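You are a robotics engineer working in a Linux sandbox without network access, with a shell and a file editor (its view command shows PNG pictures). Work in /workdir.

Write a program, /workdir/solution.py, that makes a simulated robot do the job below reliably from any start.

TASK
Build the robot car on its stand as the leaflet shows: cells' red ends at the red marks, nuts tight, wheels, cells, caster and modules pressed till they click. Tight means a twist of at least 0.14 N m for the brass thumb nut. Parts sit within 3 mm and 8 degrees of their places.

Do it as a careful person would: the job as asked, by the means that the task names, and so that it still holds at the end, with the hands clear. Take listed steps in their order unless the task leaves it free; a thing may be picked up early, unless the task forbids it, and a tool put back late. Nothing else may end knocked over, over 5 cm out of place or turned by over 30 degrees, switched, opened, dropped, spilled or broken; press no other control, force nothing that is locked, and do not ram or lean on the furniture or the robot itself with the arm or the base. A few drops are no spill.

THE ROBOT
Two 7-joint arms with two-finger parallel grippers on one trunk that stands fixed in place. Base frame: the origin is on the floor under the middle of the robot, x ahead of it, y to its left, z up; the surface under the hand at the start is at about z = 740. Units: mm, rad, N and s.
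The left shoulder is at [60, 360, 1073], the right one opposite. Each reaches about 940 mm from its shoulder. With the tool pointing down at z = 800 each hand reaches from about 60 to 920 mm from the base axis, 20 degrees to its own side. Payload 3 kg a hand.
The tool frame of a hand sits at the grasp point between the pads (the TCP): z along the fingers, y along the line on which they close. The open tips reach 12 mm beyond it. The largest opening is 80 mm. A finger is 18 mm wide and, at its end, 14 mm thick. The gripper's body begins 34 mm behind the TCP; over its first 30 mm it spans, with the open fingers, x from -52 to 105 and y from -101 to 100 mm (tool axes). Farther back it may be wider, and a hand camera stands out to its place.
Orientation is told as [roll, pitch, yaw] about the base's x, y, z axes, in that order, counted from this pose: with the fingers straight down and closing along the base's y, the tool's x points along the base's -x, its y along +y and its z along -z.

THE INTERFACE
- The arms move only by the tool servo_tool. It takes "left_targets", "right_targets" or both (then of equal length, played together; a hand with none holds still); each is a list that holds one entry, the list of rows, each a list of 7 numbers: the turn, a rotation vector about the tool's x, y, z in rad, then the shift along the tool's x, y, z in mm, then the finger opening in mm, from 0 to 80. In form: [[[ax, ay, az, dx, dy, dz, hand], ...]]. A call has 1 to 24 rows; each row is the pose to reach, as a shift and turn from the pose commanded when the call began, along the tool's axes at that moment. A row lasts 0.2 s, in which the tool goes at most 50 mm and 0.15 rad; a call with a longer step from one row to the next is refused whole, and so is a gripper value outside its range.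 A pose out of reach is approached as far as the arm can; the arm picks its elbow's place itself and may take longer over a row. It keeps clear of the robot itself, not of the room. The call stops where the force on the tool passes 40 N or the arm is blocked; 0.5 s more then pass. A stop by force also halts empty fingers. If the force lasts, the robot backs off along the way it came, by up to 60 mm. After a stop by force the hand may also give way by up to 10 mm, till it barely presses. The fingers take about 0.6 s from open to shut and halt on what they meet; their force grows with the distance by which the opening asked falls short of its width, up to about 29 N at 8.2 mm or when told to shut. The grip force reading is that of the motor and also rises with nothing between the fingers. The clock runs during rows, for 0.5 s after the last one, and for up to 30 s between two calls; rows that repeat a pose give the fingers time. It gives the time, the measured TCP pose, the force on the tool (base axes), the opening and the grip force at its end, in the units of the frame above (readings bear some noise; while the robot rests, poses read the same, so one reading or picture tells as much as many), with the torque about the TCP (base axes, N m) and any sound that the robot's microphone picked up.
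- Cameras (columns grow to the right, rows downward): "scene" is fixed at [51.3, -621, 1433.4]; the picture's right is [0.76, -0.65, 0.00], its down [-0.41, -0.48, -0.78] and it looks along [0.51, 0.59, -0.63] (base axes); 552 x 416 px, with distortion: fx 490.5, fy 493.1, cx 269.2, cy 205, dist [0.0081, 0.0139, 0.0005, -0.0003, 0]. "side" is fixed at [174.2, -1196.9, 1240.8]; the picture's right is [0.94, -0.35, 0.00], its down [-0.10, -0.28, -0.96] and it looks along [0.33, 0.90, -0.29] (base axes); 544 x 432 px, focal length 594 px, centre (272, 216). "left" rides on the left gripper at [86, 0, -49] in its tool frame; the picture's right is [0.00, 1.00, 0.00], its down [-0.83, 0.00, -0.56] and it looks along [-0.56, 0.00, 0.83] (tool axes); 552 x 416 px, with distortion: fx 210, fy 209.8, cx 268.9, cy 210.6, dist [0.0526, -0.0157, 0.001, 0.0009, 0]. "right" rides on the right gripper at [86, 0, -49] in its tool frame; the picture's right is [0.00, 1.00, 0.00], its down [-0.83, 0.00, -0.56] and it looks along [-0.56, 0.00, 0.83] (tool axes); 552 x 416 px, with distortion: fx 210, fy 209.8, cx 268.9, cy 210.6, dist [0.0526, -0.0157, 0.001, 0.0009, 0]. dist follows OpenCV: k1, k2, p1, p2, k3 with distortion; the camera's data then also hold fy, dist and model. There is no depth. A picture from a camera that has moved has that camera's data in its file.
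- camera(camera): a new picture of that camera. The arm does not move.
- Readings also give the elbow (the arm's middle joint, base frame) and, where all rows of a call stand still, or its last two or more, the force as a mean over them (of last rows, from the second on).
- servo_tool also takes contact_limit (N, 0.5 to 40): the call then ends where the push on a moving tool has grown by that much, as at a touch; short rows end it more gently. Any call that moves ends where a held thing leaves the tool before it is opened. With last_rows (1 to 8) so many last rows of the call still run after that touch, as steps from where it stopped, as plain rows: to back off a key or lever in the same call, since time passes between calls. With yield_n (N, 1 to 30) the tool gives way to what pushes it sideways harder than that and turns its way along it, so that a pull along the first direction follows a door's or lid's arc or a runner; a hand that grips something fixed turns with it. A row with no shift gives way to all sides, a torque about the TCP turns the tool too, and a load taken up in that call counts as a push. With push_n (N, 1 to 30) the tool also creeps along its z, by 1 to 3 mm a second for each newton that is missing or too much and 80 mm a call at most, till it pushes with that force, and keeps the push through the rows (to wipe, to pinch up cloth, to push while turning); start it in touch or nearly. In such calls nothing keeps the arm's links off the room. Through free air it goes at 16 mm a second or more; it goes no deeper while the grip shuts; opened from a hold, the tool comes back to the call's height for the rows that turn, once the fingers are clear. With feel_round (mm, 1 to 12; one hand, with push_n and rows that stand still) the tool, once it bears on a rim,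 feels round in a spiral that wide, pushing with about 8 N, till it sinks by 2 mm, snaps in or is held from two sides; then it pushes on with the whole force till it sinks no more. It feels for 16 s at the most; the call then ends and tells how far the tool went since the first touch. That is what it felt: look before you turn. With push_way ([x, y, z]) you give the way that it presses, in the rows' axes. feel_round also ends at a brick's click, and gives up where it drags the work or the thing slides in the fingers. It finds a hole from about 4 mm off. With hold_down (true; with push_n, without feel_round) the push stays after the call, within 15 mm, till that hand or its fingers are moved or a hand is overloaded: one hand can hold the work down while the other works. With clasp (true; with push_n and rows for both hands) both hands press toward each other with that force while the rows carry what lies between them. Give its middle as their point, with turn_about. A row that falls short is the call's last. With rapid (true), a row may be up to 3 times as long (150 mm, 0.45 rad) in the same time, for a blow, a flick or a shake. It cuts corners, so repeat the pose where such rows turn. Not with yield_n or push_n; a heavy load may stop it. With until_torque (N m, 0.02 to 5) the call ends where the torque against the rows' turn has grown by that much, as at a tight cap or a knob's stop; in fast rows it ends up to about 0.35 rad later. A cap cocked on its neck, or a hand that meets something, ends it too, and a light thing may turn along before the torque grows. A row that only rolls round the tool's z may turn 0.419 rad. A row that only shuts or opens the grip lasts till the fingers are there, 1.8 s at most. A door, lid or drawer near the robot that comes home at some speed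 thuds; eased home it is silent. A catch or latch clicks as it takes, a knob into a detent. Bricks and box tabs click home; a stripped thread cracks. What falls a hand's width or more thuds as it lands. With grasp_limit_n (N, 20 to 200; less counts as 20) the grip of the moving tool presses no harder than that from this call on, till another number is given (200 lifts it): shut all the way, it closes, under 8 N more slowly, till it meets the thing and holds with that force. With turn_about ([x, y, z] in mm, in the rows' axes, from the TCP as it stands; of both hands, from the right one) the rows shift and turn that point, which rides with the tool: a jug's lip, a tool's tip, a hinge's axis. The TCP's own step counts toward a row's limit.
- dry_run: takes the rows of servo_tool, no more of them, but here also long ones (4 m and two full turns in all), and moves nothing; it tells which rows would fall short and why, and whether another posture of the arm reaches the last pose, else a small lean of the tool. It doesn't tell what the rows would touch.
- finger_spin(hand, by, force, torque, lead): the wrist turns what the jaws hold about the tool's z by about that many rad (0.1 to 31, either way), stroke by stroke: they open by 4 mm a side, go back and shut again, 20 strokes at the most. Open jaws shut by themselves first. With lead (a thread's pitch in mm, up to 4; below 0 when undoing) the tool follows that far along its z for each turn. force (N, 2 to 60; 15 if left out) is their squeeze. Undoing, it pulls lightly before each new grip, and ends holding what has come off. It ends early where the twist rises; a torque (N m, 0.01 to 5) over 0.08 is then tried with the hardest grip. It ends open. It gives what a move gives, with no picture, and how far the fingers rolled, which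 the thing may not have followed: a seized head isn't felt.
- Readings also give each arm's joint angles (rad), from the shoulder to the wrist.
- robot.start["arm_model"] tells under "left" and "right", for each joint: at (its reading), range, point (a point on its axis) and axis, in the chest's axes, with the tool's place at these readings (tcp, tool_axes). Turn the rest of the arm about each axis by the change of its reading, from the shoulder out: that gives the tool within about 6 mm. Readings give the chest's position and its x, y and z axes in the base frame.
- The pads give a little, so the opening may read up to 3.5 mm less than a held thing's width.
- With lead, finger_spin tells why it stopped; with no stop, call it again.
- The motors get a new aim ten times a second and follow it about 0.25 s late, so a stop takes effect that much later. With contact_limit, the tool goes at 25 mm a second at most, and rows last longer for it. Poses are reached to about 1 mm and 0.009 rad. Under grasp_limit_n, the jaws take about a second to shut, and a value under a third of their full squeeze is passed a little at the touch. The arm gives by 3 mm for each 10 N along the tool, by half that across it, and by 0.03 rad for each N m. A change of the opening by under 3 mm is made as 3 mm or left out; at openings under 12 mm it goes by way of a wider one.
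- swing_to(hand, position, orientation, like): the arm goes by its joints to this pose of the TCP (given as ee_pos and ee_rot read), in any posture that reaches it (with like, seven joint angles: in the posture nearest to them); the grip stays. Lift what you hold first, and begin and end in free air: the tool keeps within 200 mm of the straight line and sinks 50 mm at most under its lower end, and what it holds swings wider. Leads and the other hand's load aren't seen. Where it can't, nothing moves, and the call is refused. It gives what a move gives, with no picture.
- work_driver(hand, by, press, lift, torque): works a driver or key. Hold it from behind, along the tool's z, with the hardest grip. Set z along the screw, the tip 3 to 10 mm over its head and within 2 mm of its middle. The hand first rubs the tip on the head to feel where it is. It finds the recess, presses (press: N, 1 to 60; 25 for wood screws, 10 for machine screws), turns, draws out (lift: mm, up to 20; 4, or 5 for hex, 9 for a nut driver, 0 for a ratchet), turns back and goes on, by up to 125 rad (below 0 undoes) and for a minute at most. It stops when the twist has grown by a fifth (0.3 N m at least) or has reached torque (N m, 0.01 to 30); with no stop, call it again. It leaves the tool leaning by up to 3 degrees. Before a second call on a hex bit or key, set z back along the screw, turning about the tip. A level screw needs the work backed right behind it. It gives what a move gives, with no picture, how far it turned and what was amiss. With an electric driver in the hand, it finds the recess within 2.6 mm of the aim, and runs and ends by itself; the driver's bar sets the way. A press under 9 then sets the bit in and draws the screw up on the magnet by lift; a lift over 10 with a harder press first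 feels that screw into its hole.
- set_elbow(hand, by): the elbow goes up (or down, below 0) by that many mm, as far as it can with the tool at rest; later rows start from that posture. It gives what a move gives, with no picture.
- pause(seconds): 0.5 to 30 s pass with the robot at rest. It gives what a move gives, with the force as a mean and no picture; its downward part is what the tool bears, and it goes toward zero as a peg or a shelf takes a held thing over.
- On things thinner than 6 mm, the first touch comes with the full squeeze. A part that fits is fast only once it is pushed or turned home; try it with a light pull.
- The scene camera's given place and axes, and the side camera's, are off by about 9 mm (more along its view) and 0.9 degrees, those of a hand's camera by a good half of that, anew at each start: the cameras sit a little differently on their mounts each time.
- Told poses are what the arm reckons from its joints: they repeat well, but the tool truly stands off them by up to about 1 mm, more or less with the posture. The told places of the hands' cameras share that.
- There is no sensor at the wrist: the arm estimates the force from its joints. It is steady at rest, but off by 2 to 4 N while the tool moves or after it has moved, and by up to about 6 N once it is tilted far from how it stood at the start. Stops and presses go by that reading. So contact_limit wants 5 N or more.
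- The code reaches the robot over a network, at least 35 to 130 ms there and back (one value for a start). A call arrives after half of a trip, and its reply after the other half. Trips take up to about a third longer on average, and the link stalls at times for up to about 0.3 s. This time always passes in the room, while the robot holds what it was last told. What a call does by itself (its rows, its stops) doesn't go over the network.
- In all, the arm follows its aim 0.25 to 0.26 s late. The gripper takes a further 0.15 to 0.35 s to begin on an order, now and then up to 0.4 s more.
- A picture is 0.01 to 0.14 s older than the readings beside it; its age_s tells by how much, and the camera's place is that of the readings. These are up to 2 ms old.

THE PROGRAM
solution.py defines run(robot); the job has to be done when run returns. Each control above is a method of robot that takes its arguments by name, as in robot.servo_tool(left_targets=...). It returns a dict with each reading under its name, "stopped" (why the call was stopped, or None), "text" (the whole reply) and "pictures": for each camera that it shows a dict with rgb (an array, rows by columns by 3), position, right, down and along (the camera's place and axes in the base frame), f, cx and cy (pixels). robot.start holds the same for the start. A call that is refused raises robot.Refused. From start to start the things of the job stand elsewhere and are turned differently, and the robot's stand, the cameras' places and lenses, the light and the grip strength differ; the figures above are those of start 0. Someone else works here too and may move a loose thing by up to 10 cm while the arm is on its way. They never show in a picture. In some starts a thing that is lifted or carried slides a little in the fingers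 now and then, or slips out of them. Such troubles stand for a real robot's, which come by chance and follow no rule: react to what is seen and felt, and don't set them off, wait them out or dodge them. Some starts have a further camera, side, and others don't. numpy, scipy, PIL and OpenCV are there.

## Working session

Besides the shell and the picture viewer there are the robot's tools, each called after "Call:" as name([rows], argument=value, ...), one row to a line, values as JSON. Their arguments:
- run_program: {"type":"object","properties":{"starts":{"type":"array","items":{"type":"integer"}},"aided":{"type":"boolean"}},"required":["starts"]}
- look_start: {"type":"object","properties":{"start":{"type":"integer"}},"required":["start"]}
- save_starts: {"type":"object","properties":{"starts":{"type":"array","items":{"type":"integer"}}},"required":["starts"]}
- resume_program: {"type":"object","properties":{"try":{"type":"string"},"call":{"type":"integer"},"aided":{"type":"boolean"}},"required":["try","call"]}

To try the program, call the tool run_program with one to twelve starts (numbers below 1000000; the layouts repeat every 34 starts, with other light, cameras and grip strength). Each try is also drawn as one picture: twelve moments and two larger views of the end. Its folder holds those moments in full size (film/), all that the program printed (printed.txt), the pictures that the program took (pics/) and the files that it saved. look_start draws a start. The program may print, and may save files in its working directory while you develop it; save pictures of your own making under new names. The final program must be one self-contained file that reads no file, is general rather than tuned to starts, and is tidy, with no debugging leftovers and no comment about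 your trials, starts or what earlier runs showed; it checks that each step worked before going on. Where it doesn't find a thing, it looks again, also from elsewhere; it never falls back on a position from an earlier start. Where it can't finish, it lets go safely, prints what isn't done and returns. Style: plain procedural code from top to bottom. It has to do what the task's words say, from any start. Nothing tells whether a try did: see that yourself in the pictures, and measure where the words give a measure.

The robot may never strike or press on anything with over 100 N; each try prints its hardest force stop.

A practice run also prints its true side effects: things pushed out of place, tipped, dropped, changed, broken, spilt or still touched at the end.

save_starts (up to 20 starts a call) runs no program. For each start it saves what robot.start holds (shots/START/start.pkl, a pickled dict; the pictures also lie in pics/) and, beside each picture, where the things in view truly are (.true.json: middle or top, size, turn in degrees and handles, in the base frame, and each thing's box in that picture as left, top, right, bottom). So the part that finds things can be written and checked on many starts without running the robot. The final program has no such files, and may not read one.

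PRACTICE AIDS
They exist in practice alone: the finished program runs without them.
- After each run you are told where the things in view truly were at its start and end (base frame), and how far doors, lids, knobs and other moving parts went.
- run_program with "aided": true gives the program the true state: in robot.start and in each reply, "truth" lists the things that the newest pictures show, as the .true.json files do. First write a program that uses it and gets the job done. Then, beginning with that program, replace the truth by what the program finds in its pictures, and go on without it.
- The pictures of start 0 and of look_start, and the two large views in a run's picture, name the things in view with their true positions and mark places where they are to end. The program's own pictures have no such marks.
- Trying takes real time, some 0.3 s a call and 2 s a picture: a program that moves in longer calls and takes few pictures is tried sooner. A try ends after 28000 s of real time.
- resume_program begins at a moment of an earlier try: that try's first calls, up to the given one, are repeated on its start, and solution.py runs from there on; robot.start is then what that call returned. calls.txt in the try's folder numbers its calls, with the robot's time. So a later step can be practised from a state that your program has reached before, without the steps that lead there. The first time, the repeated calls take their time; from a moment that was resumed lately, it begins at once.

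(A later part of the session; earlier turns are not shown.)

```bash
cd /workdir; cat src/c_render.py; cat src/e_arm.py
```

```text
# ---------------------------------------------------------------- drawing models into pictures

SUBPIXELS = np.array([(-0.375, -0.125), (0.125, -0.375), (0.375, 0.125), (-0.125, 0.375)])
LENSES = {}


def lens_of(picture):
    """The lens matrix, its distortion and the rays through four spots of each pixel."""
    matrix = np.array([[picture["f"], 0, picture["cx"]], [0, picture.get("fy", picture["f"]), picture["cy"]], [0, 0, 1.0]])
    dist = np.array(picture.get("dist", np.zeros(5)), float)
    key = matrix.tobytes() + dist.tobytes()
    if key not in LENSES:
        rows, columns = picture["rgb"].shape[:2]
        spots = np.mgrid[:rows, :columns][::-1].transpose(1, 2, 0)[None] + SUBPIXELS[:, None, None]
        flat = cv2.undistortPoints(spots.reshape(-1, 1, 2), matrix, dist).reshape(4, rows, columns, 2)
        rays = np.stack([flat[..., 0], flat[..., 1], np.ones(flat.shape[:3])]).astype(np.float32)
        LENSES[key] = {"matrix": matrix, "dist": dist, "rays": rays, "size": np.array([columns, rows])}
    return LENSES[key]


def project(lens, points):
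    """Pixels of points given in the camera's axes."""
    points = np.atleast_2d(points)
    flat = np.clip(points[:, :2] / np.maximum(points[:, 2:], 1.0), -1.6, 1.6)
    square = np.minimum((flat ** 2).sum(1, keepdims=True), 2.6)
    k1, k2, p1, p2 = lens["dist"][:4]
    bent = flat * (1 + k1 * square + k2 * square ** 2 + 2 * flat @ [[p2], [p1]]) + square * [p2, p1]
    return bent * lens["matrix"].diagonal()[:2] + lens["matrix"][:2, 2]


def window_of(lens, points, margin):
    """The part of the picture that holds these points: left, top, right, bottom."""
    pixels = project(lens, points)
    low = np.clip(pixels.min(0) - margin, 0, lens["size"])
    high = np.clip(pixels.max(0) + margin + 1, 0, lens["size"])
    return np.r_[low, high].astype(int)


def crop(image, window):
    return image[window[1]:window[3], window[0]:window[2]]


def corners_of(model):
    return np.concatenate([body["corners"] for body in model])


def middle_of(model):
    corners = corners_of(model)
    return (corners.min(0) + corners.max(0)) / 2


def draw(lens, items, window, spots=4):
    """Ray-casts items (model, pose in the camera's axes). Gives each spot's face and nearness, and the faces."""
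    rays = lens["rays"][:, :spots, window[1]:window[3], window[0]:window[2]]
    near = np.zeros(rays.shape[1:], np.float32)
    label = np.zeros(rays.shape[1:], np.int32)
    owners, colours = [-1], [(1, 1, 1)]
    for index, (model, pose) in enumerate(items):
        outline = window_of(lens, carry(pose, corners_of(model)), 10)
        for body in model if (outline[:2] < window[2:]).all() and (outline[2:] > window[:2]).all() else ():
            faces = len(owners) + body["faces"]
            owners += [index] * (body["faces"][-1] + 1)
            colours += [body["colour"]] * (body["faces"][-1] + 1)
            corners = carry(pose, body["corners"])
            bounds = window_of(lens, corners, 2 + 0.01 * (window[2] - window[0])) - np.tile(window[:2], 2)
            x0, y0, x1, y1 = np.clip(bounds, 0, np.tile(window[2:] - window[:2], 2))
            if x1 <= x0 or y1 <= y0 or corners[:, 2].max() < 5:
                continue
            turned = body["normals"] @ pose[:3, :3].T
            reach = body["reach"] + turned @ pose[:3, 3] + 1e-6
            front = reach < 0
            if not front.any():
                continue
            slopes = (turned / reach[:, None]).astype(np.float32)
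            part = rays[:, :, y0:y1, x0:x1].reshape(3, -1)
            entries = slopes[front] @ part
            entry = entries.min(0)
            hit = np.flatnonzero(entry > np.maximum((slopes[~front] @ part).max(0), near[:, y0:y1, x0:x1].ravel()))
            where = np.unravel_index(hit, (spots, y1 - y0, x1 - x0))
            near[:, y0:y1, x0:x1][where] = entry[hit]
            label[:, y0:y1, x0:x1][where] = faces[front][entries[:, hit].argmin(0)]
    return {"label": label, "near": near, "owners": np.array(owners), "colours": np.array(colours, np.float32), "rays": rays}


def ramp(values, start, end):
    return np.clip((values - start) / (end - start), 0, 1)


def blur(image, sigma):
    return cv2.GaussianBlur(image, (0, 0), sigma, borderType=cv2.BORDER_REPLICATE)


def paint(seen, drawing, sigma):
    """The drawing with each face in the colours that the picture has there."""
    label = drawing["label"]
    count = len(drawing["owners"])
    top, bottom = label.max(0).astype(np.float32), label.min(0).astype(np.float32)
    kernel = np.ones((3, 3), np.uint8)
    weight = np.where(cv2.dilate(top, kernel) == cv2.erode(bottom, kernel), 1, np.where(top == bottom, 0.15, 0.02))
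    weighted = np.dstack([seen * weight[..., None], weight]).astype(np.float32)
    sums = np.stack([np.bincount(label.ravel(), np.tile(weighted[..., k].ravel(), len(label)), count) for k in range(4)], 1)
    sums /= len(label)
    kinds = np.unique(np.c_[drawing["owners"], drawing["colours"]], axis=0, return_inverse=True)[1].ravel()
    pooled = np.stack([np.bincount(kinds, sums[:, k]) for k in range(4)], 1)[kinds]
    pooled += 0.5 * np.c_[drawing["colours"] * np.median(seen, (0, 1)), np.ones(count)]
    means = (sums[:, :3] + 1.5 * pooled[:, :3] / pooled[:, 3:]) / (sums[:, 3:] + 1.5)
    painted = np.zeros_like(seen)
    shares = np.bincount(label.ravel(), minlength=count)
    large = shares > 60 * len(label)
    for plane in label:
        painted += np.where(large[:, None], 0, means).astype(np.float32)[plane] / len(label)
    for face in np.flatnonzero(large):
        cover = (label == face).mean(0, dtype=np.float32)
        x, y, w, h = cv2.boundingRect((cover > 0).astype(np.uint8))
        cover = cover[y:y + h, x:x + w, None]
        span = 2 * int(1.3 * sigma) + 1
        local = cv2.blur(cv2.blur(weighted[y:y + h, x:x + w] * cover, (span, span)), (span, span))
        painted[y:y + h, x:x + w] += cover * (local[..., :3] + 0.01 * means[face]) / (local[..., 3:] + 0.01)
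    return painted


def slopes_of(image):
    return [cv2.Sobel(image, -1, dx, 1 - dx, scale=0.125) for dx in (1, 0)]


def edge_terms(view, items, sigma, ground):
    """Compares the first item with the picture along its edges; the other items may hide it.

    Edges near the ground count little, for they run in shadow.
    Gives the normal equations of a small move in the camera's axes and of the model's growth along its own,
    and the sums of agreeing and of all edges.
    """
    lens = view["lens"]
    window = window_of(lens, carry(items[0][1], corners_of(items[0][0])), 6 + 4 * sigma)
    if min(window[2:] - window[:2]) < 8:
        return np.zeros((9, 9)), np.zeros(9), 0.0, 0.0
    seen = crop(view["rgb"], window)
    drawing = draw(lens, items, window, 4 if sigma < 1.5 else 1)
    painted = blur(paint(seen, drawing, 3 + 2 * sigma), 0.75)
    seen_band, model_band = (blur(image, sigma) - blur(image, 2 * sigma + 1) for image in (seen, painted))
    slopes, seen_slopes = slopes_of(model_band), slopes_of(seen_band)
    model_power, seen_power, common = (blur((a[0] * b[0] + a[1] * b[1]) @ np.ones(3, np.float32), 1.5 + sigma)
                                       for a, b in ((slopes, slopes), (seen_slopes, seen_slopes), (slopes, seen_slopes)))
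    floor = (1.6 / sigma) ** 2
    agreement = common / np.sqrt((model_power + 0.1 * floor) * (seen_power + 0.1 * floor))
    weight = np.clip(0.4 + 0.6 * agreement, 0.15, 1) ** 2 / (0.5 * (model_power + seen_power) + floor)

    kernel = np.ones((2 * int(1.5 + sigma) + 1,) * 2, np.uint8)
    faces, near = drawing["label"][0], drawing["near"][0]
    own = cv2.dilate(np.where(drawing["owners"][faces] == 0, near, 0), kernel)
    edges = cv2.morphologyEx(faces.astype(np.float32), cv2.MORPH_GRADIENT, kernel) > 0
    at = np.nonzero(edges & crop(view["open"], window) & (own > 0) & (own >= cv2.dilate(near, kernel)))
    x, y, w = drawing["rays"][0, 0][at], drawing["rays"][1, 0][at], own[at]
    flow_x = lens["matrix"][0, 0] * np.stack([w, 0 * w, -x * w, -x * y, 1 + x * x, -y], 1)
    flow_y = lens["matrix"][1, 1] * np.stack([0 * w, w, -y * w, -1 - y * y, x * y, x], 1)
    rows = -(slopes[0][at][:, :, None] * flow_x[:, None] + slopes[1][at][:, :, None] * flow_y[:, None])
    model, pose = items[0]
    points = np.stack([x / w, y / w, 1 / w], 1)
    outward = (carry(inverse(pose), points) - middle_of(model)) * 2 / np.ptp(corners_of(model), axis=0)
    rows = np.concatenate([rows, rows[..., :3] @ pose[:3, :3] * outward[:, None]], 2)
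    lit = 0.1 + 0.9 * ramp(carry(view["camera"], points)[:, 2] - ground, 1, 3)
    scaled = (rows * (weight[at] * lit)[:, None, None]).reshape(-1, 9)
    shown = lit * model_power[at] / (model_power[at] + floor)
    return (scaled.T @ rows.reshape(-1, 9), scaled.T @ (seen_band - model_band)[at].ravel(),
            float((shown * agreement[at]).sum()), float(shown.sum()))


def items_in(view, model, pose, others):
    to_camera = inverse(view["camera"])
    return [(m, to_camera @ p) for m, p in [(model, pose), *others]] + view["hand"]


def fit(model, pose, views, slack, sigmas, others=(), axes=np.eye(3), prior=None, ground=-np.inf):
    """Moves a model till its edges lie on the pictures'. Gives its pose and how well they agree (0 to 1).

    slack tells how far it is likely to be off the prior pose: along the axes in mm, then about them in degrees.
    """
    prior = pose if prior is None else prior
    middle = middle_of(model)
    firmness = 1 / np.r_[slack[:3], np.radians(slack[3:]), [0.25] * 3] ** 2
    for sigma in sigmas:
        pivot = frame(carry(pose, middle), axes)
        off = np.r_[(pivot[:3, 3] - carry(prior, middle)) @ axes, turn_of(pose @ inverse(prior)) @ axes, 0, 0, 0]
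        matrix, vector, agreeing, shown = np.diag(firmness), -firmness * off, 0.0, 0.0
        for view in views:
            terms = edge_terms(view, items_in(view, model, pose, others), sigma, ground)
            change = block_diag(adjoint(inverse(view["camera"]) @ pivot), np.eye(3))
            matrix += 0.1 * change.T @ terms[0] @ change
            vector += 0.13 * change.T @ terms[1]
            agreeing, shown = agreeing + terms[2], shown + terms[3]
        step = np.linalg.solve(matrix, vector)
        pose = pivot @ frame(step[:3], step[3:6]) @ inverse(pivot) @ pose
    return pose, agreeing / (shown + 10)


# ---------------------------------------------------------------- the arms and the room they need

HAND = [hull([(sx * x, sy * y, z) for x, y, z in ((15, 92, -35), (20, 97, -42), (14, 102, -42), (21, 99, -97), (32, 25, -100), (12, 104, -120))
              for sx in (1, -1) for sy in (1, -1)], WHITE),
        box((-52, -20), (-17, 17), (-80, -45), BLACK), box((-25, 25), (0, 88), (-158, -105), WHITE),
        placed(DESIGN_MOUNT, box((-13, 13), (-7, 19.5), (-24.5, -2.5), BLACK)), box((20, 84), (-5, 5), (-95, -64), BLACK)]
HAND_SKIN = np.r_[HAND[0]["corners"], skin(HAND[:1], 18), skin(HAND[1:], 40)]
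TIP_CORNERS = np.array([(s * x, y, z) for x, z in ((5.9, 12.3), (8.9, 9.3), (10.2, -23)) for s in (1, -1) for y in (-1, 1)])
DOWN = np.diag([-1.0, 1.0, -1.0])
LINK_RADII = np.array([78, 65, 62, 65, 55, 55, 56, 48, 50, 50])
LONGEST = 806


def arm_from(start, side):
    model = start["arm_model"][side]
    chest = frame(start["chest position"], np.array(start["chest axes"]).T)
    axes = np.array(model["axis"]) @ chest[:3, :3].T
    arm = {"side": side, "sign": 1 if side == "left" else -1, "at": np.array(model["at"]), "range": np.array(model["range"]).T,
           "axes": axes / np.linalg.norm(axes, axis=1, keepdims=True), "points": carry(chest, model["point"]),
           "tool at": chest @ frame(model["tcp"], np.array(model["tool_axes"]).T), "mount": DESIGN_MOUNT, "order": 80.0, "load": None}
    parked = frame((330, 330 * arm["sign"], 1080), DOWN)
    arm["parked"] = solve_joints(arm, parked[None], arm["at"][None])[0][0]
    arm["parked balls"] = np.r_[link_balls(arm, arm["parked"][None])[0], carry(parked, [(0, -50, -50), (0, 50, -50), (50, 0, -60)])]
    return arm


def other_arm(world, arm):
    return world["arms"]["left" if arm["side"] == "right" else "right"]


def is_parked(arm):
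    return np.abs(arm["joints"] - arm["parked"]).max() < 0.1


def chain(arm, joints):
    """The tool's poses and the joints' axes and points, for rows of joint angles."""
    poses = np.tile(np.eye(4), (len(joints), 1, 1))
    turn, axes, points = poses[:, :3, :3], [], []
    for axis, point, change in zip(arm["axes"], arm["points"], (joints - arm["at"]).T[..., None, None]):
        axes.append(turn @ axis)
        points.append(turn @ point + poses[:, :3, 3])
        across = cross_matrix(axis)
        turn[:] = turn @ (np.eye(3) + np.sin(change) * across + (1 - np.cos(change)) * (across @ across))
        poses[:, :3, 3] = points[-1] - turn @ point
    return poses @ arm["tool at"], np.stack(axes, 1), np.stack(points, 1)


def solve_joints(arm, tools, joints):
    """Joint angles for tool poses, from these first guesses, and which of them were reached."""
    low, high = arm["range"][0] + 0.12, arm["range"][1] - 0.12
    low[3] = 0.62
    joints, going = np.clip(joints, low, high), np.arange(len(joints))
    for _ in range(30):
        poses, axes, points = chain(arm, joints[going])
        turns = Rotation.from_matrix(tools[going, :3, :3] @ poses[:, :3, :3].transpose(0, 2, 1)).as_rotvec()
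        errors = np.c_[(tools[going, :3, 3] - poses[:, :3, 3]) / 300, turns]
        slopes = np.concatenate([np.cross(axes, poses[:, None, :3, 3] - points) / 300, axes], 2)
        off = np.abs(errors).max(1) > 0.002
        going, errors, slopes = going[off], errors[off, :, None], slopes[off]
        if not len(going):
            break
        for _ in range(2):
            steps = (slopes @ np.linalg.solve(slopes.transpose(0, 2, 1) @ slopes + 0.001 * np.eye(6), errors))[..., 0]
            slopes[(joints[going] <= low) & (steps < 0) | (joints[going] >= high) & (steps > 0)] = 0
        joints[going] = np.clip(joints[going] + steps / np.maximum(1, np.abs(steps).max(1, keepdims=True) / 0.5), low, high)
    return joints, ~np.isin(np.arange(len(joints)), going)


def link_balls(arm, joints):
    """The middles of balls that wrap the arm from its elbow to its wrist."""
    tools, axes, points = chain(arm, joints)
    wrist, back, aside = points[:, 5], axes[:, 4] * arm["sign"], axes[:, 5]
    forearm = [wrist + along * back + out * aside for along, out in ((350, 0), (270, 0), (180, 45), (90, 75), (0, 55), (0, 0))]
    return np.stack([points[:, 3]] + forearm + [tools[:, :3, 3] - along * tools[:, :3, 2] for along in (245, 190, 130)], 1)


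def room_gaps(world, points):
    """How far points are from the leaflet and from the walls, the sill and the next bench, which lie fixed round the stand."""
    if "leaflet" not in world:
        return np.full(points.shape[:-1], 100.0)
    x, y, z = np.moveaxis(points - world["car"]["pose"][:3, 3], -1, 0)
    leaflet = depth_in(placed(world["leaflet"], MODELS["leaflet"][0]), points)
    return np.min([leaflet, 598 - y, 345 - x, np.maximum(300 - x, 20 - z), np.maximum(y + 620, 60 - x)], 0)


def cloud_of(things):
    return np.concatenate([np.full((1, 3), -999.0)] + [carry(thing["pose"], SKINS[thing["kind"]]) for thing in things])


def arm_gaps(world, arm, joints, cloud):
    """How far the arm's links stay from the room, the things and the other arm, which is parked."""
    balls, others = link_balls(arm, joints), other_arm(world, arm)["parked balls"]
    gaps = [room_gaps(world, balls), balls[..., 2] - TABLE - 5, np.linalg.norm(balls[:, :, None] - others, axis=3).min(2) - 85]
    low = balls[..., 2] < cloud[:, 2].max() + 100
    gaps.append(np.full(low.shape, 200.0))
    gaps[-1][low] = cKDTree(cloud[::5]).query(balls[low], distance_upper_bound=120)[0]
    return (np.min(gaps, 0) - LINK_RADII).min(1)


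def tip_corners(opening):
    return TIP_CORNERS * (1, opening / 2 + 14, 1)


def table_gaps(tools, opening):
    """How far the hand stays above the table; its body needs more room than its fingertips."""
    heights = [(tools[:, 2, :3] @ points.T).min(1) for points in (tip_corners(opening), HAND_SKIN)]
    return np.minimum(heights[0], heights[1] - 2) + tools[:, 2, 3] - TABLE


def hand_gap(world, tool, opening, cloud, load=None):
    """How far the hand, and what it carries (kind, pose in the hand), stays from the room and from a cloud of points."""
    outline = carry(tool, np.r_[HAND_SKIN, tip_corners(opening)])
    gap = min(room_gaps(world, outline).min() - 3, 20)
    fingers = finger_models(round(opening, 1))
    groups = [(fingers[:4], 0), (fingers[4:], 0), (HAND[:3], 2), (HAND[3:], 2)]
    if load:
        corners = carry(load[1], SKINS[load[0]])
        groups.append(([box(*zip(corners.min(0), corners.max(0)), WHITE)], 0))
        outline = np.r_[outline, carry(tool, corners[::10])]
        gap = min(gap, carry(tool, corners)[:, 2].min() - TABLE, room_gaps(world, carry(tool, corners[::20])).min())
    points = carry(inverse(tool), within(cloud, outline, 25))
    for bodies, margin in groups:
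        near = within(points, corners_of(bodies), max(gap, 0) + margin)
        gap = min([gap] + [depth_in(body, near).min() - margin for body in bodies if len(near)])
    return gap


def wrists_of(arm, tools):
    """Where the wrist stands for each tool pose, seen from the shoulder."""
    return tools[:, :3, 3] - 210 * tools[:, :3, 2] - arm["points"][0]


def wrist_reach(arm, tools):
    return np.linalg.norm(wrists_of(arm, tools), axis=1)


def postures(world, arm, tools, cloud, rise):
    """For each tool pose: what the best posture costs (inf if none will do), and its joint angles when the tool has risen."""
    wrists = wrists_of(arm, tools)
    seeds = np.array([(-0.35 * elbow, 0.4, elbow, 1.8, 0, 1.0, roll) for elbow in (0, 0.9, -0.9) for roll in (-2.6, -0.8, 1.0)])
    joints = seeds + np.multiply.outer(-arm["sign"] * np.arctan2(wrists[:, 1], wrists[:, 0]), np.eye(7)[0])[:, None]
    goals = np.repeat(tools, len(seeds), 0)
    joints, reached = solve_joints(arm, goals, joints.reshape(-1, 7))
    lifted, cost = joints.copy(), np.full(len(joints), np.inf)
    if reached.any():
        lifted[reached], good = solve_joints(arm, shift(z=rise) @ goals[reached], joints[reached])
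        gaps = np.minimum(*(arm_gaps(world, arm, rows[reached], cloud) for rows in (joints, lifted)))
        spare = np.minimum(joints - arm["range"][0], arm["range"][1] - joints)[reached]
        strain = 3 * ramp(spare, 0.5, 0.12).sum(1) + 4 * ramp(joints[reached, 3], 1.05, 0.62) + np.abs(joints[reached]) @ (0, 0, 1, 0, 0.4, 0, 0)
        cost[reached] = np.where(good & (gaps > 5), strain + 5 * ramp(gaps, 35, 5), np.inf)
    best = cost.reshape(len(tools), -1).argmin(1) + len(seeds) * np.arange(len(tools))
    return cost[best], lifted[best]


def swing_clear(world, arm, start, end, cloud):
    """Whether the arm can go by its joints from one posture to another."""
    joints = np.linspace(start, end, 4 + int(np.abs(end - start).max() / 0.07))
    tools = chain(arm, joints)[0]
    load = arm["load"] and (arm["load"]["kind"], arm["load"]["in hand"])
    gaps = np.min([arm_gaps(world, arm, joints, cloud) + 5, table_gaps(tools, arm["opening"]),
                   [hand_gap(world, tool, arm["opening"], cloud[::3], load) for tool in tools]], 0)
    along = np.linspace(0, 1, len(gaps))
    return (gaps >= np.minimum(18, np.minimum(gaps[0] - 2 + 40 * along, gaps[-1] - 2 + 40 * (1 - along)))).all()


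def route(world, arm, end, cloud):
    """Postures by which the arm can swing to a posture, or None."""
    start = arm["joints"]
    ways = [[end]]
    for height, inward in ((880, 0), (940, 0.1), (1000, 0.3), (1080, 0.5)):
        tools = chain(arm, np.array([start, end]))[0]
        tools[:, :2, 3] += inward * ((400, 200 * arm["sign"]) - tools[:, :2, 3])
        tools[:, 2, 3] = np.maximum(tools[:, 2, 3], height)
        raised, reached = solve_joints(arm, tools, np.array([start, end]))
        if reached.all():
            ways += [[raised[0], end], [raised[1], end], [*raised, end]]
    ready = np.array([0.3, -0.1, 0, 2.2, 0, 1.0, -0.4])
    ways += [way[:1] + [ready] + way[1:] for way in ways if len(way) == 3]
    for way in ways:
        if all(swing_clear(world, arm, a, b, cloud) for a, b in zip([start] + way, way)):
            return way
    return None
```

```bash
cd /workdir; cat src/d_find.py
```

```text
# ---------------------------------------------------------------- the hand cameras

DESIGN_MOUNT = frame((86, 0, -49), np.array([[0, -0.8268, -0.5625], [1, 0, 0], [0, -0.5625, 0.8268]]))


def view_of(picture, tool, mount, opening):
    """A picture with its camera's pose and the fingers that stand in it."""
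    lens = lens_of(picture)
    rgb = picture["rgb"].astype(np.float32)
    free = np.ones(rgb.shape[:2], bool)
    free[int(project(lens, carry(inverse(mount), (18, 0, -37)))[0, 1]):] = False
    return {"lens": lens, "rgb": rgb, "camera": tool @ mount, "open": free, "hand": [(finger_models(round(opening, 1)), inverse(mount))]}


def pad_spots(dark):
    """The middles of the two largest dark patches, left one first."""
    dark = cv2.morphologyEx(dark.astype(np.uint8), cv2.MORPH_OPEN, np.ones((7, 7), np.uint8))
    _, _, stats, middles = cv2.connectedComponentsWithStats(dark)
    return np.array(sorted(middles[1 + np.argsort(-stats[1:, 4])[:2]].tolist()))


def mount_from(pictures, opening):
    """Where the camera truly sits on the hand, from the open fingers in several pictures."""
    lens, fingers = lens_of(pictures[0]), finger_models(opening)
    window = np.array([90, 235, 450, 375])
    grey = crop(np.max([picture["rgb"].mean(2) for picture in pictures], 0), window)
    seen = pad_spots(grey < (2 * np.percentile(grey, 1.5) + np.median(grey)) / 3)
    pose = inverse(DESIGN_MOUNT)
    for _ in range(3 if len(seen) == 2 else 0):
        drawing = draw(lens, [(fingers, pose)], window, 1)
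        drawn = pad_spots(drawing["colours"][drawing["label"][0], 0] < 0.5)
        scale = length(drawn[1] - drawn[0]) / length(seen[1] - seen[0])
        spots = [(spots.mean(0) + window[:2] - lens["matrix"][:2, 2]) / lens["matrix"][0, 0] for spots in (seen, drawn)]
        pose = frame(pose[2, 3] * np.r_[spots[0] * scale - spots[1], scale - 1]) @ pose
    views = [dict(view_of(picture, pose, inverse(pose), opening), hand=[]) for picture in pictures]
    pose, agreement = fit(fingers, pose, views, (6, 6, 6, 0.5, 0.5, 0.5), (2.5, 2, 1.6, 1.3, 1, 1))
    return inverse(pose), agreement


# ---------------------------------------------------------------- finding things in a picture

def likeness(view, colour):
    """How much each pixel looks like a colour, from 0 to 1."""
    if "hsv" not in view:
        rgb = view["rgb"] + 1
        small = cv2.resize(rgb, None, fx=0.125, fy=0.125, interpolation=cv2.INTER_AREA)
        steep = cv2.resize(np.tensordot(view["camera"][2, :3], view["lens"]["rays"][:, 0], 1), small.shape[1::-1])
        warmth = small[..., 0] / small[..., 2]
        table = np.median(small[(steep <= np.percentile(steep, 60)) & (warmth >= min(1, np.percentile(warmth, 30)))], 0)
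        tint = small / table / (small / table).mean(2, keepdims=True)
        plain = (np.abs(tint - 1).max(2, keepdims=True) < 0.045).astype(np.float32)
        local = (blur(small * plain, 5) + 0.01 * table) / (blur(plain, 5)[..., None] + 0.01)
        view["hsv"] = cv2.cvtColor(rgb / cv2.resize(local, rgb.shape[1::-1]), cv2.COLOR_RGB2HSV).transpose(2, 0, 1)
    if colour not in view:
        hue, saturation, value = view["hsv"]
        own = cv2.cvtColor(np.float32([[colour]]), cv2.COLOR_RGB2HSV)[0, 0, 0]
        apart = np.abs((hue - own + 180) % 360 - 180)
        if colour == BLACK:
            view[colour] = ramp(value, 0.7, 0.45) * ramp(saturation, 0.55, 0.35)
        elif colour == GREY:
            view[colour] = ramp(saturation, 0.4, 0.25)
        elif colour in (WHITE, SILVER):
            view[colour] = ramp(apart, 60, 30) * ramp(saturation, 0.03, 0.08) * ramp(saturation, 0.35, 0.22) * ramp(value, 0.45, 0.7)
        else:
            width = 6 if 10 < own < 60 else 11
            view[colour] = ramp(apart, 2 * width, width * 0.7) * ramp(saturation, 0.18, 0.42) * ramp(value, 0.15, 0.3)
    return view[colour]


def grain_of(image, floor):
    """The direction of the edges in an image, as doubled angles that fade where an edge is faint."""
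    across, down = slopes_of(blur(image, 1.0))
    xx, yy, xy = ((a * b) @ np.ones(image.shape[2], np.float32) for a, b in ((across, across), (down, down), (across, down)))
    return np.dstack([xx - yy, 2 * xy]) / (xx + yy + floor ** 2)[..., None]


def grain_in(view):
    if "grain" not in view:
        view["grain"] = blur(grain_of(np.log(view["rgb"] + 25), 0.03), 0.7)
    return view["grain"]


def on_plane(view, pixel, height):
    """Where the ray through a pixel meets a level plane."""
    flat = cv2.undistortPoints(np.float32([[pixel]]), view["lens"]["matrix"], view["lens"]["dist"])[0, 0]
    ray = view["camera"][:3, :3] @ np.r_[flat, 1]
    return view["camera"][:3, 3] + ray * (height - view["camera"][2, 3]) / min(ray[2], -0.01)


def clear_of(view, things):
    """The pixels that neither the hand nor these things (model, pose) cover."""
    free = view["open"].copy()
    for model, pose in view["hand"] + [(model, inverse(view["camera"]) @ pose) for model, pose in things]:
        key = (id(model), pose.tobytes())
        if key not in view:
            window = window_of(view["lens"], carry(pose, corners_of(model)), 10)
            taken = draw(view["lens"], [(model, pose)], window, 1)["label"][0] > 0
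            view[key] = window, taken.size and cv2.dilate(taken.astype(np.uint8), np.ones((5, 5), np.uint8)) == 0
        crop(free, view[key][0])[:] &= view[key][1] != 0
    return free


def match(view, free, kind, pose, reach):
    """Slides a model's outline and colours over the free pixels. Gives the best score and the pose there."""
    lens, model = view["lens"], MODELS[kind]
    in_camera = inverse(view["camera"]) @ pose
    window = window_of(lens, carry(in_camera, corners_of(model)), 4)
    if min(window[2:] - window[:2]) < 10:
        return 0.0, pose
    drawing = draw(lens, [(model, in_camera)], window, 1)
    label = drawing["label"][0]
    body = (label > 0).astype(np.float32)
    shades = drawing["colours"] * np.random.default_rng(0).uniform(0.85, 1.15, (len(drawing["colours"]), 1))
    grain = grain_of(np.dstack([np.log(shades[label]), body]).astype(np.float32), 0.15)
    ring = cv2.dilate(body, np.ones((9, 9), np.uint8)) - cv2.dilate(body, np.ones((3, 3), np.uint8))
    wide = np.clip(window + [-reach, -reach, reach, reach], 0, np.tile(lens["size"], 2))
    mask = crop(free, wide).astype(np.float32)
    scores = cv2.matchTemplate(crop(grain_in(view), wide) * mask[..., None], grain, cv2.TM_CCORR) / (np.linalg.norm(grain, axis=2).sum() + 10)
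    for colour in {part["colour"] for part in model}:
        area = (drawing["colours"] == np.float32(colour)).all(1)[label].astype(np.float32)
        weights = area * (0.35 / (body.sum() + 10) + 0.06 / (area.sum() + 20))
        if colour == KINDS[kind][0]:
            weights -= 0.35 * ring / (ring.sum() + 10)
        scores += cv2.matchTemplate(crop(likeness(view, colour), wide) * mask, weights, cv2.TM_CCORR)
    _, score, _, spot = cv2.minMaxLoc(scores)
    middle = carry(pose, middle_of(model))
    pixel = project(lens, carry(in_camera, middle_of(model)))[0] + spot + wide[:2] - window[:2]
    return score, frame(on_plane(view, pixel, middle[2]) - middle) @ pose


def resting(kind, rest, place, yaw, floor):
    """The pose of a part that rests on a floor with its middle over a place."""
    pose = spin(Z, yaw) @ rest
    middle = carry(pose, middle_of(MODELS[kind]))
    return shift(place[0] - middle[0], place[1] - middle[1], floor - carry(pose, SKINS[kind])[:, 2].min()) @ pose


def radius_of(kind):
    return np.linalg.norm(SKINS[kind] - middle_of(MODELS[kind]), axis=1).max()


def spots_of(views, frees, feature, kind, allowed):
    """Places on the table where the views agree on a patch of some feature, of a kind's size. The clearest come first."""
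    size = np.sqrt(np.prod(np.sort(np.ptp(SKINS[kind], axis=0))[1:]))
    maps, places = [], []
    for view, free in zip(views, frees):
        height = view["camera"][2, 3] - TABLE
        sigma = 0.125 * size * view["lens"]["matrix"][0, 0] / height
        small = cv2.resize((feature(view) * free).astype(np.float32), None, fx=0.5, fy=0.5, interpolation=cv2.INTER_AREA)
        maps.append(blur(small, sigma) - blur(small, 2 * sigma))
        peaks = np.argwhere((maps[-1] == cv2.dilate(maps[-1], np.ones((2 * int(sigma) + 3,) * 2, np.uint8))) & (maps[-1] > 0.03))
        spots = [on_plane(view, 2.0 * peak[::-1] + 0.5, TABLE + 0.1 * size + 8) for peak in peaks]
        places += [spot for spot in spots if length(spot - view["camera"][:3, 3]) < 2.4 * height and allowed(spot)]
    support, weights = np.zeros(len(places)), np.full(len(places), 1e-9)
    for view, free, strength in zip(views, frees, maps if places else ()):
        points = carry(inverse(view["camera"]), places)
        pixels = project(view["lens"], points).astype(int)
        columns, rows = np.clip(pixels, 0, view["lens"]["size"] - 2).T
        weight = (pixels == np.c_[columns, rows]).all(1) * free[rows, columns] / (points ** 2).sum(1) ** 1.5
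        support, weights = support + weight * strength[rows // 2, columns // 2], weights + weight
    return [places[k] for k in np.argsort(-support / weights)]


def places_of(views, frees, kind, allowed):
    """Where a part may lie: first where its own colour shows, then where there are any sharp edges."""
    places, apart = [], 0.5 * radius_of(kind) + 4
    for feature in (lambda view: likeness(view, KINDS[kind][0]), lambda view: np.linalg.norm(grain_in(view), axis=2)):
        most = len(places) + 7
        for place in spots_of(views, frees, feature, kind, allowed):
            if len(places) < most and all(length(place - other) > apart for other in places):
                places.append(place)
                yield place


def guesses_at(view, free, kind, place, floor, expected):
    """The ways in which a part may lie near a place, the likeliest first: (score, oddness, pose)."""
    radius = radius_of(kind)
    reach = int((0.35 * radius + 7) * view["lens"]["matrix"][0, 0] / length(view["camera"][:3, 3] - place)) + 4
    guesses = []
    for rest, period, oddness in KINDS[kind][1]:
        oddness *= expected is None or tilt_between(kind, rest, expected) > 20
        for yaw in np.linspace(0, period, int(np.ceil(period / min(20, 400 / radius))), endpoint=False):
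            score, pose = match(view, free, kind, resting(kind, rest, place, yaw, floor), reach)
            guesses.append((score - oddness, oddness, pose))
    return sorted(guesses, key=lambda guess: -guess[0])


def showing(view, free, kind, pose):
    """How well a view would show a part: the share of it on free pixels, and its size there in pixels a mm."""
    points = carry(inverse(view["camera"]) @ pose, SKINS[kind][::7])
    pixels = project(view["lens"], points).round().astype(int)
    inside = ((pixels >= 3) & (pixels < view["lens"]["size"] - 3)).all(1) & (points[:, 2] > 10)
    return free[pixels[inside, 1], pixels[inside, 0]].sum() / len(points), view["lens"]["matrix"][0, 0] / length(points.mean(0))


def judge(kind, pose, views, frees):
    """Fits a guess to the first view and tries it on the others. Gives how well it agrees with them, and its pose."""
    lean = 8 if kind in ASKEW else 2
    pose, agreement = fit(MODELS[kind], pose, views[:1], (20, 20, 0.5, lean, lean, 30), (2.5, 2, 1.5, 1.2, 1))
    fits = [(pose, agreement)] + [fit(MODELS[kind], pose, [view], (3, 3, 3, 2, 2, 2), (2, 1.5, 1)) for view in views[1:]]
    return np.mean([agreement + match(view, free, kind, seen, 1)[0] for (seen, agreement), view, free in zip(fits, views, frees)]) / 2, pose


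def best_views(kind, pose, views, frees):
    """Up to three views that show a part well, the best one first, and their free pixels."""
    shown = [showing(view, free, kind, pose) for view, free in zip(views, frees)]
    order = sorted(range(len(views)), key=lambda k: -shown[k][0] ** 2 * shown[k][1])
    chosen = [k for k in order[:3] if k == order[0] or shown[k][0] > 0.6 and shown[k][1] > 0.6 * shown[order[0]][1]]
    return [views[k] for k in chosen], [frees[k] for k in chosen]


def search(kind, views, frees, allowed, floor_at, expected=None):
    """Looks for a thing of a kind, first as it is expected, then at all allowed places.

    Gives how well the best find agrees with the views, and its pose.
    """
    best, places = (0.0, None, []), places_of(views, frees, kind, allowed)
    if expected is not None:
        chosen, free = best_views(kind, expected, views, frees)
        quality, pose = judge(kind, match(chosen[0], free[0], kind, expected, 12)[1], chosen, free)
        best, places = (quality + 0.02, pose, chosen), itertools.chain([carry(expected, middle_of(MODELS[kind]))], places)
    for place in () if kind in UNMISTAKABLE and best[0] > 0.6 else places:
        floor = floor_at(kind, place)
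        chosen, free = best_views(kind, resting(kind, KINDS[kind][1][0][0], place, 0, floor), views, frees)
        guesses, tried = guesses_at(chosen[0], free[0], kind, place, floor, expected), []
        for score, oddness, pose in guesses:
            if score > max(0.35, 0.8 * guesses[0][0], 0.6 * best[0]) and len(tried) < 4 and all(angle_between(kind, pose, other) > 35 for other in tried):
                tried.append(pose)
                quality, pose = judge(kind, pose, chosen, free)
                best = max(best, (quality - oddness, pose, chosen), key=lambda find: find[0])
        if best[0] > 0.8:
            break
    quality, pose, chosen = best
    if len(chosen) > 1:
        pose = fit(MODELS[kind], pose, chosen, (8, 8, 3, 6, 6, 10) if kind in ASKEW else (8, 8, 1, 2, 2, 10), (2.5, 2, 1.5, 1.2, 1))[0]
    return quality, pose


def outline_in(view, kind, pose, others, margin):
    """A window round a part, the pixels there that it would fill if it were alone, and those of them that nothing hides."""
    items = items_in(view, MODELS[kind], pose, others)
    window = window_of(view["lens"], carry(items[0][1], corners_of(items[0][0])), margin)
    alone, among = (draw(view["lens"], some, window, 1) for some in (items[:1], items))
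    return window, alone["label"][0] > 0, (among["owners"][among["label"][0]] == 0) & crop(view["open"], window)


def in_sight(view, kind, pose, others):
    _, whole, shown = outline_in(view, kind, pose, others, 1)
    return shown.sum() / (1 + whole.sum())


def rating(kind, pose, views, others):
    """How well a part in this pose agrees with the views that show it: its edges, its colours and, if known, the pixels that have changed."""
    total = weight = 0.0
    for view in views:
        window, whole, shown = outline_in(view, kind, pose, others, 20)
        share = ramp(shown.sum() / (1 + whole.sum()), 0.25, 0.8)
        score = (fit(MODELS[kind], pose, [view], (1, 1, 1, 1, 1, 1), (1,), others)[1] + match(view, clear_of(view, []), kind, pose, 1)[0]) / 2
        if "changed" in view:
            changed = crop(view["changed"], window)
            score *= 0.5 + 0.7 * (shown & changed).sum() / (1 + (shown | changed).sum())
        total, weight = total + share * score, weight + share
    return total / max(1, weight)


def changes(view, before):
    """The pixels that look otherwise than in an earlier view from the same place."""
    now, then = (blur(np.log(picture["rgb"] + 20), 1) for picture in (view, before))
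    then += np.median(now - then, (0, 1))
    kernel = np.ones((5, 5), np.uint8)
    apart = np.maximum(now - cv2.dilate(then, kernel), cv2.erode(then, kernel) - now).max(2)
    return cv2.morphologyEx((apart > 0.15).astype(np.uint8), cv2.MORPH_OPEN, kernel[:3, :3]) > 0


@functools.cache
def attitudes(kind):
    """Ways for a part to lie or lean. A small one may have any side up."""
    radius, found = radius_of(kind), []
    sides = [LEVEL] if len(KINDS[kind][1]) == 1 else [LEVEL, OVER, ALONG_X, ALONG_Y, spin(X, 90), spin(Y, -90)]
    for tilt, axis, side in itertools.product((0, 10, -10) if kind == "deck" else (0, 22, -22, 45, -45), (X, Y), sides):
        if all(tilt_between(kind, spin(axis, tilt) @ side, other) > 8 for other in found):
            found.append(spin(axis, tilt) @ side)
    return [spin(Z, yaw) @ pose for pose in found for yaw in np.arange(0, 360, min(20, 600 / radius))]


def strays(view, kind, others):
    """Patches on or beside known things that have changed, or else have a part's colour where they should not: (strength, place)."""
    lens, colour = view["lens"], KINDS[kind][0]
    scene = draw(lens, [(model, inverse(view["camera"]) @ pose) for model, pose in others], np.r_[0, 0, lens["size"]], 1)
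    near, own = scene["near"][0], (scene["colours"] == np.float32(colour)).all(1)[scene["label"][0]].astype(np.uint8)
    odd = view["changed"] if "changed" in view else likeness(view, colour) * (cv2.dilate(own, np.ones((7, 7), np.uint8)) == 0)
    sigma = 0.3 * np.sort(np.ptp(SKINS[kind], axis=0))[1] * lens["matrix"][0, 0] / (view["camera"][2, 3] - TABLE - 20)
    patches = blur((odd * clear_of(view, [])).astype(np.float32), sigma)
    peaks = (patches == cv2.dilate(patches, np.ones((4 * int(sigma) + 3,) * 2, np.uint8))) & (patches > 0.12)
    for row, column in np.argwhere(peaks & (cv2.dilate(near, np.ones((61, 61), np.uint8)) > 0)):
        height = carry(view["camera"], lens["rays"][:, 0, row, column] / near[row, column])[2] if near[row, column] else TABLE
        yield patches[row, column], on_plane(view, (column, row), height + 10)


def buried(kind, pose, others):
    """The share of a part that would stick in other things or in the table."""
    points = carry(pose, SKINS[kind][::4])
    depths = [depth_in(body, carry(inverse(place), points)) for model, place in others for body in model]
    return np.mean(np.min(depths + [points[:, 2] - TABLE], 0) < -2)


def judge_among(kind, pose, views, others):
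    """Fits a guess to the first view, moves it along the line of sight till the others agree, and fits it to all."""
    pose = fit(MODELS[kind], pose, views[:1], (20, 20, 2, 20, 20, 30), (2.5, 2, 1.5, 1.2), others)[0]
    ray = carry(pose, middle_of(MODELS[kind])) - views[0]["camera"][:3, 3]
    poses = [frame(ray * along / length(ray)) @ pose for along in (0, *range(-24, 25, 4))]
    pose = max(poses, key=lambda pose: sum(match(view, clear_of(view, []), kind, pose, 1)[0] for view in views[1:]))
    pose = fit(MODELS[kind], pose, views, (6, 6, 6, 15, 15, 15), (2.5, 2, 1.5, 1.2, 1, 1), others)[0]
    return rating(kind, pose, views, others) - 2 * buried(kind, pose, others), pose


def best_of(finds):
    return max(finds, key=lambda find: find[0], default=(0.0, None))


def judge_near(kind, poses, views, others):
    """The best that becomes of some likely poses of a part among other things."""
    finds = []
    for pose in poses:
        close = fit(MODELS[kind], pose, views, (2, 2, 3, 3, 3, 3), (2, 1.5, 1.2, 1, 1), others)[0]
        finds.append((0.03 + rating(kind, close, views, others), close))
        ranked = sorted(views, key=lambda view: -in_sight(view, kind, pose, others))
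        finds.append(judge_among(kind, match(ranked[0], clear_of(ranked[0], []), kind, pose, 12)[1], ranked, others))
    return best_of(finds)


def search_among(kind, views, others, allowed, likely):
    """Looks for a part that lies on or against other things: first in some likely poses, then in any."""
    best, places, middle = judge_near(kind, likely, views, others), [], middle_of(MODELS[kind])
    patches = [(strength, place, view) for view in views for strength, place in strays(view, kind, others) if allowed(place)]
    for _, place, view in sorted(patches, key=lambda patch: -patch[0]):
        if best[0] > 0.85 or len(places) == 3 or any(length(place - other) < 0.6 * radius_of(kind) for other in places):
            continue
        places.append(place)
        reach = int((0.5 * radius_of(kind) + 5) * view["lens"]["matrix"][0, 0] / length(view["camera"][:3, 3] - place))
        free, tried = clear_of(view, []) & (blur(view.get("changed", view["open"]).astype(np.float32), 3) > 0.1), []
        guesses = [match(view, free, kind, frame(place - carry(pose, middle)) @ pose, reach) for pose in attitudes(kind)]
        for score, pose in sorted(guesses, key=lambda guess: -guess[0])[:80]:
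            if score > max(0.35, 0.6 * best[0]) and len(tried) < 8 and all(angle_between(kind, pose, other) > 30 for other in tried):
                tried.append(pose)
                best = best_of([best, judge_among(kind, pose, [view] + [other for other in views if other is not view], others)])
    return best


def line_strength(views, frees, pose, start, end):
    """How clearly the views show an edge along a line."""
    total = 0.0
    for view, free in zip(views, frees):
        pixels = project(view["lens"], carry(inverse(view["camera"]) @ pose, np.linspace(start, end, 80)))
        way = np.gradient(pixels[:, 0] + 1j * pixels[:, 1])
        columns, rows = np.clip(pixels.round().astype(int), 0, view["lens"]["size"] - 1).T
        grain = grain_in(view)[rows, columns] @ [1, 1j]
        total -= np.mean((grain * np.exp(-2j * np.angle(way))).real * free[rows, columns] * (np.abs(pixels[:, 0] - columns) < 1))
    return total


def find_leaflet(views, frees, car):
    """The leaflet leans behind the car: finds the line of its foot, then its two sides."""
    feet = np.array([[shift(car[0, 3] + x, car[1, 3], TABLE) @ spin(Z, yaw) for x in range(110, 200, 2)] for yaw in range(-6, 7)])
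    strengths = np.array([[line_strength(views, frees, foot, (0, -200, 0), (0, 200, 0)) for foot in row] for row in feet])
    best = strengths.max(1).argmax()
    first = np.argmax(strengths[best] > 0.7 * strengths.max())
    foot = feet[best, first + strengths[best, first:first + 3].argmax()]
    edges = [((0, -212, 0), (0, 212, 0), 4), ((0, 212, 0), (60, 212, 104), 1), ((0, -212, 0), (60, -212, 104), 1)]
    return max((foot @ shift(y=y) for y in range(-150, 151, 2)),
               key=lambda pose: sum(weight * line_strength(views, frees, pose, start, end) for start, end, weight in edges))
```

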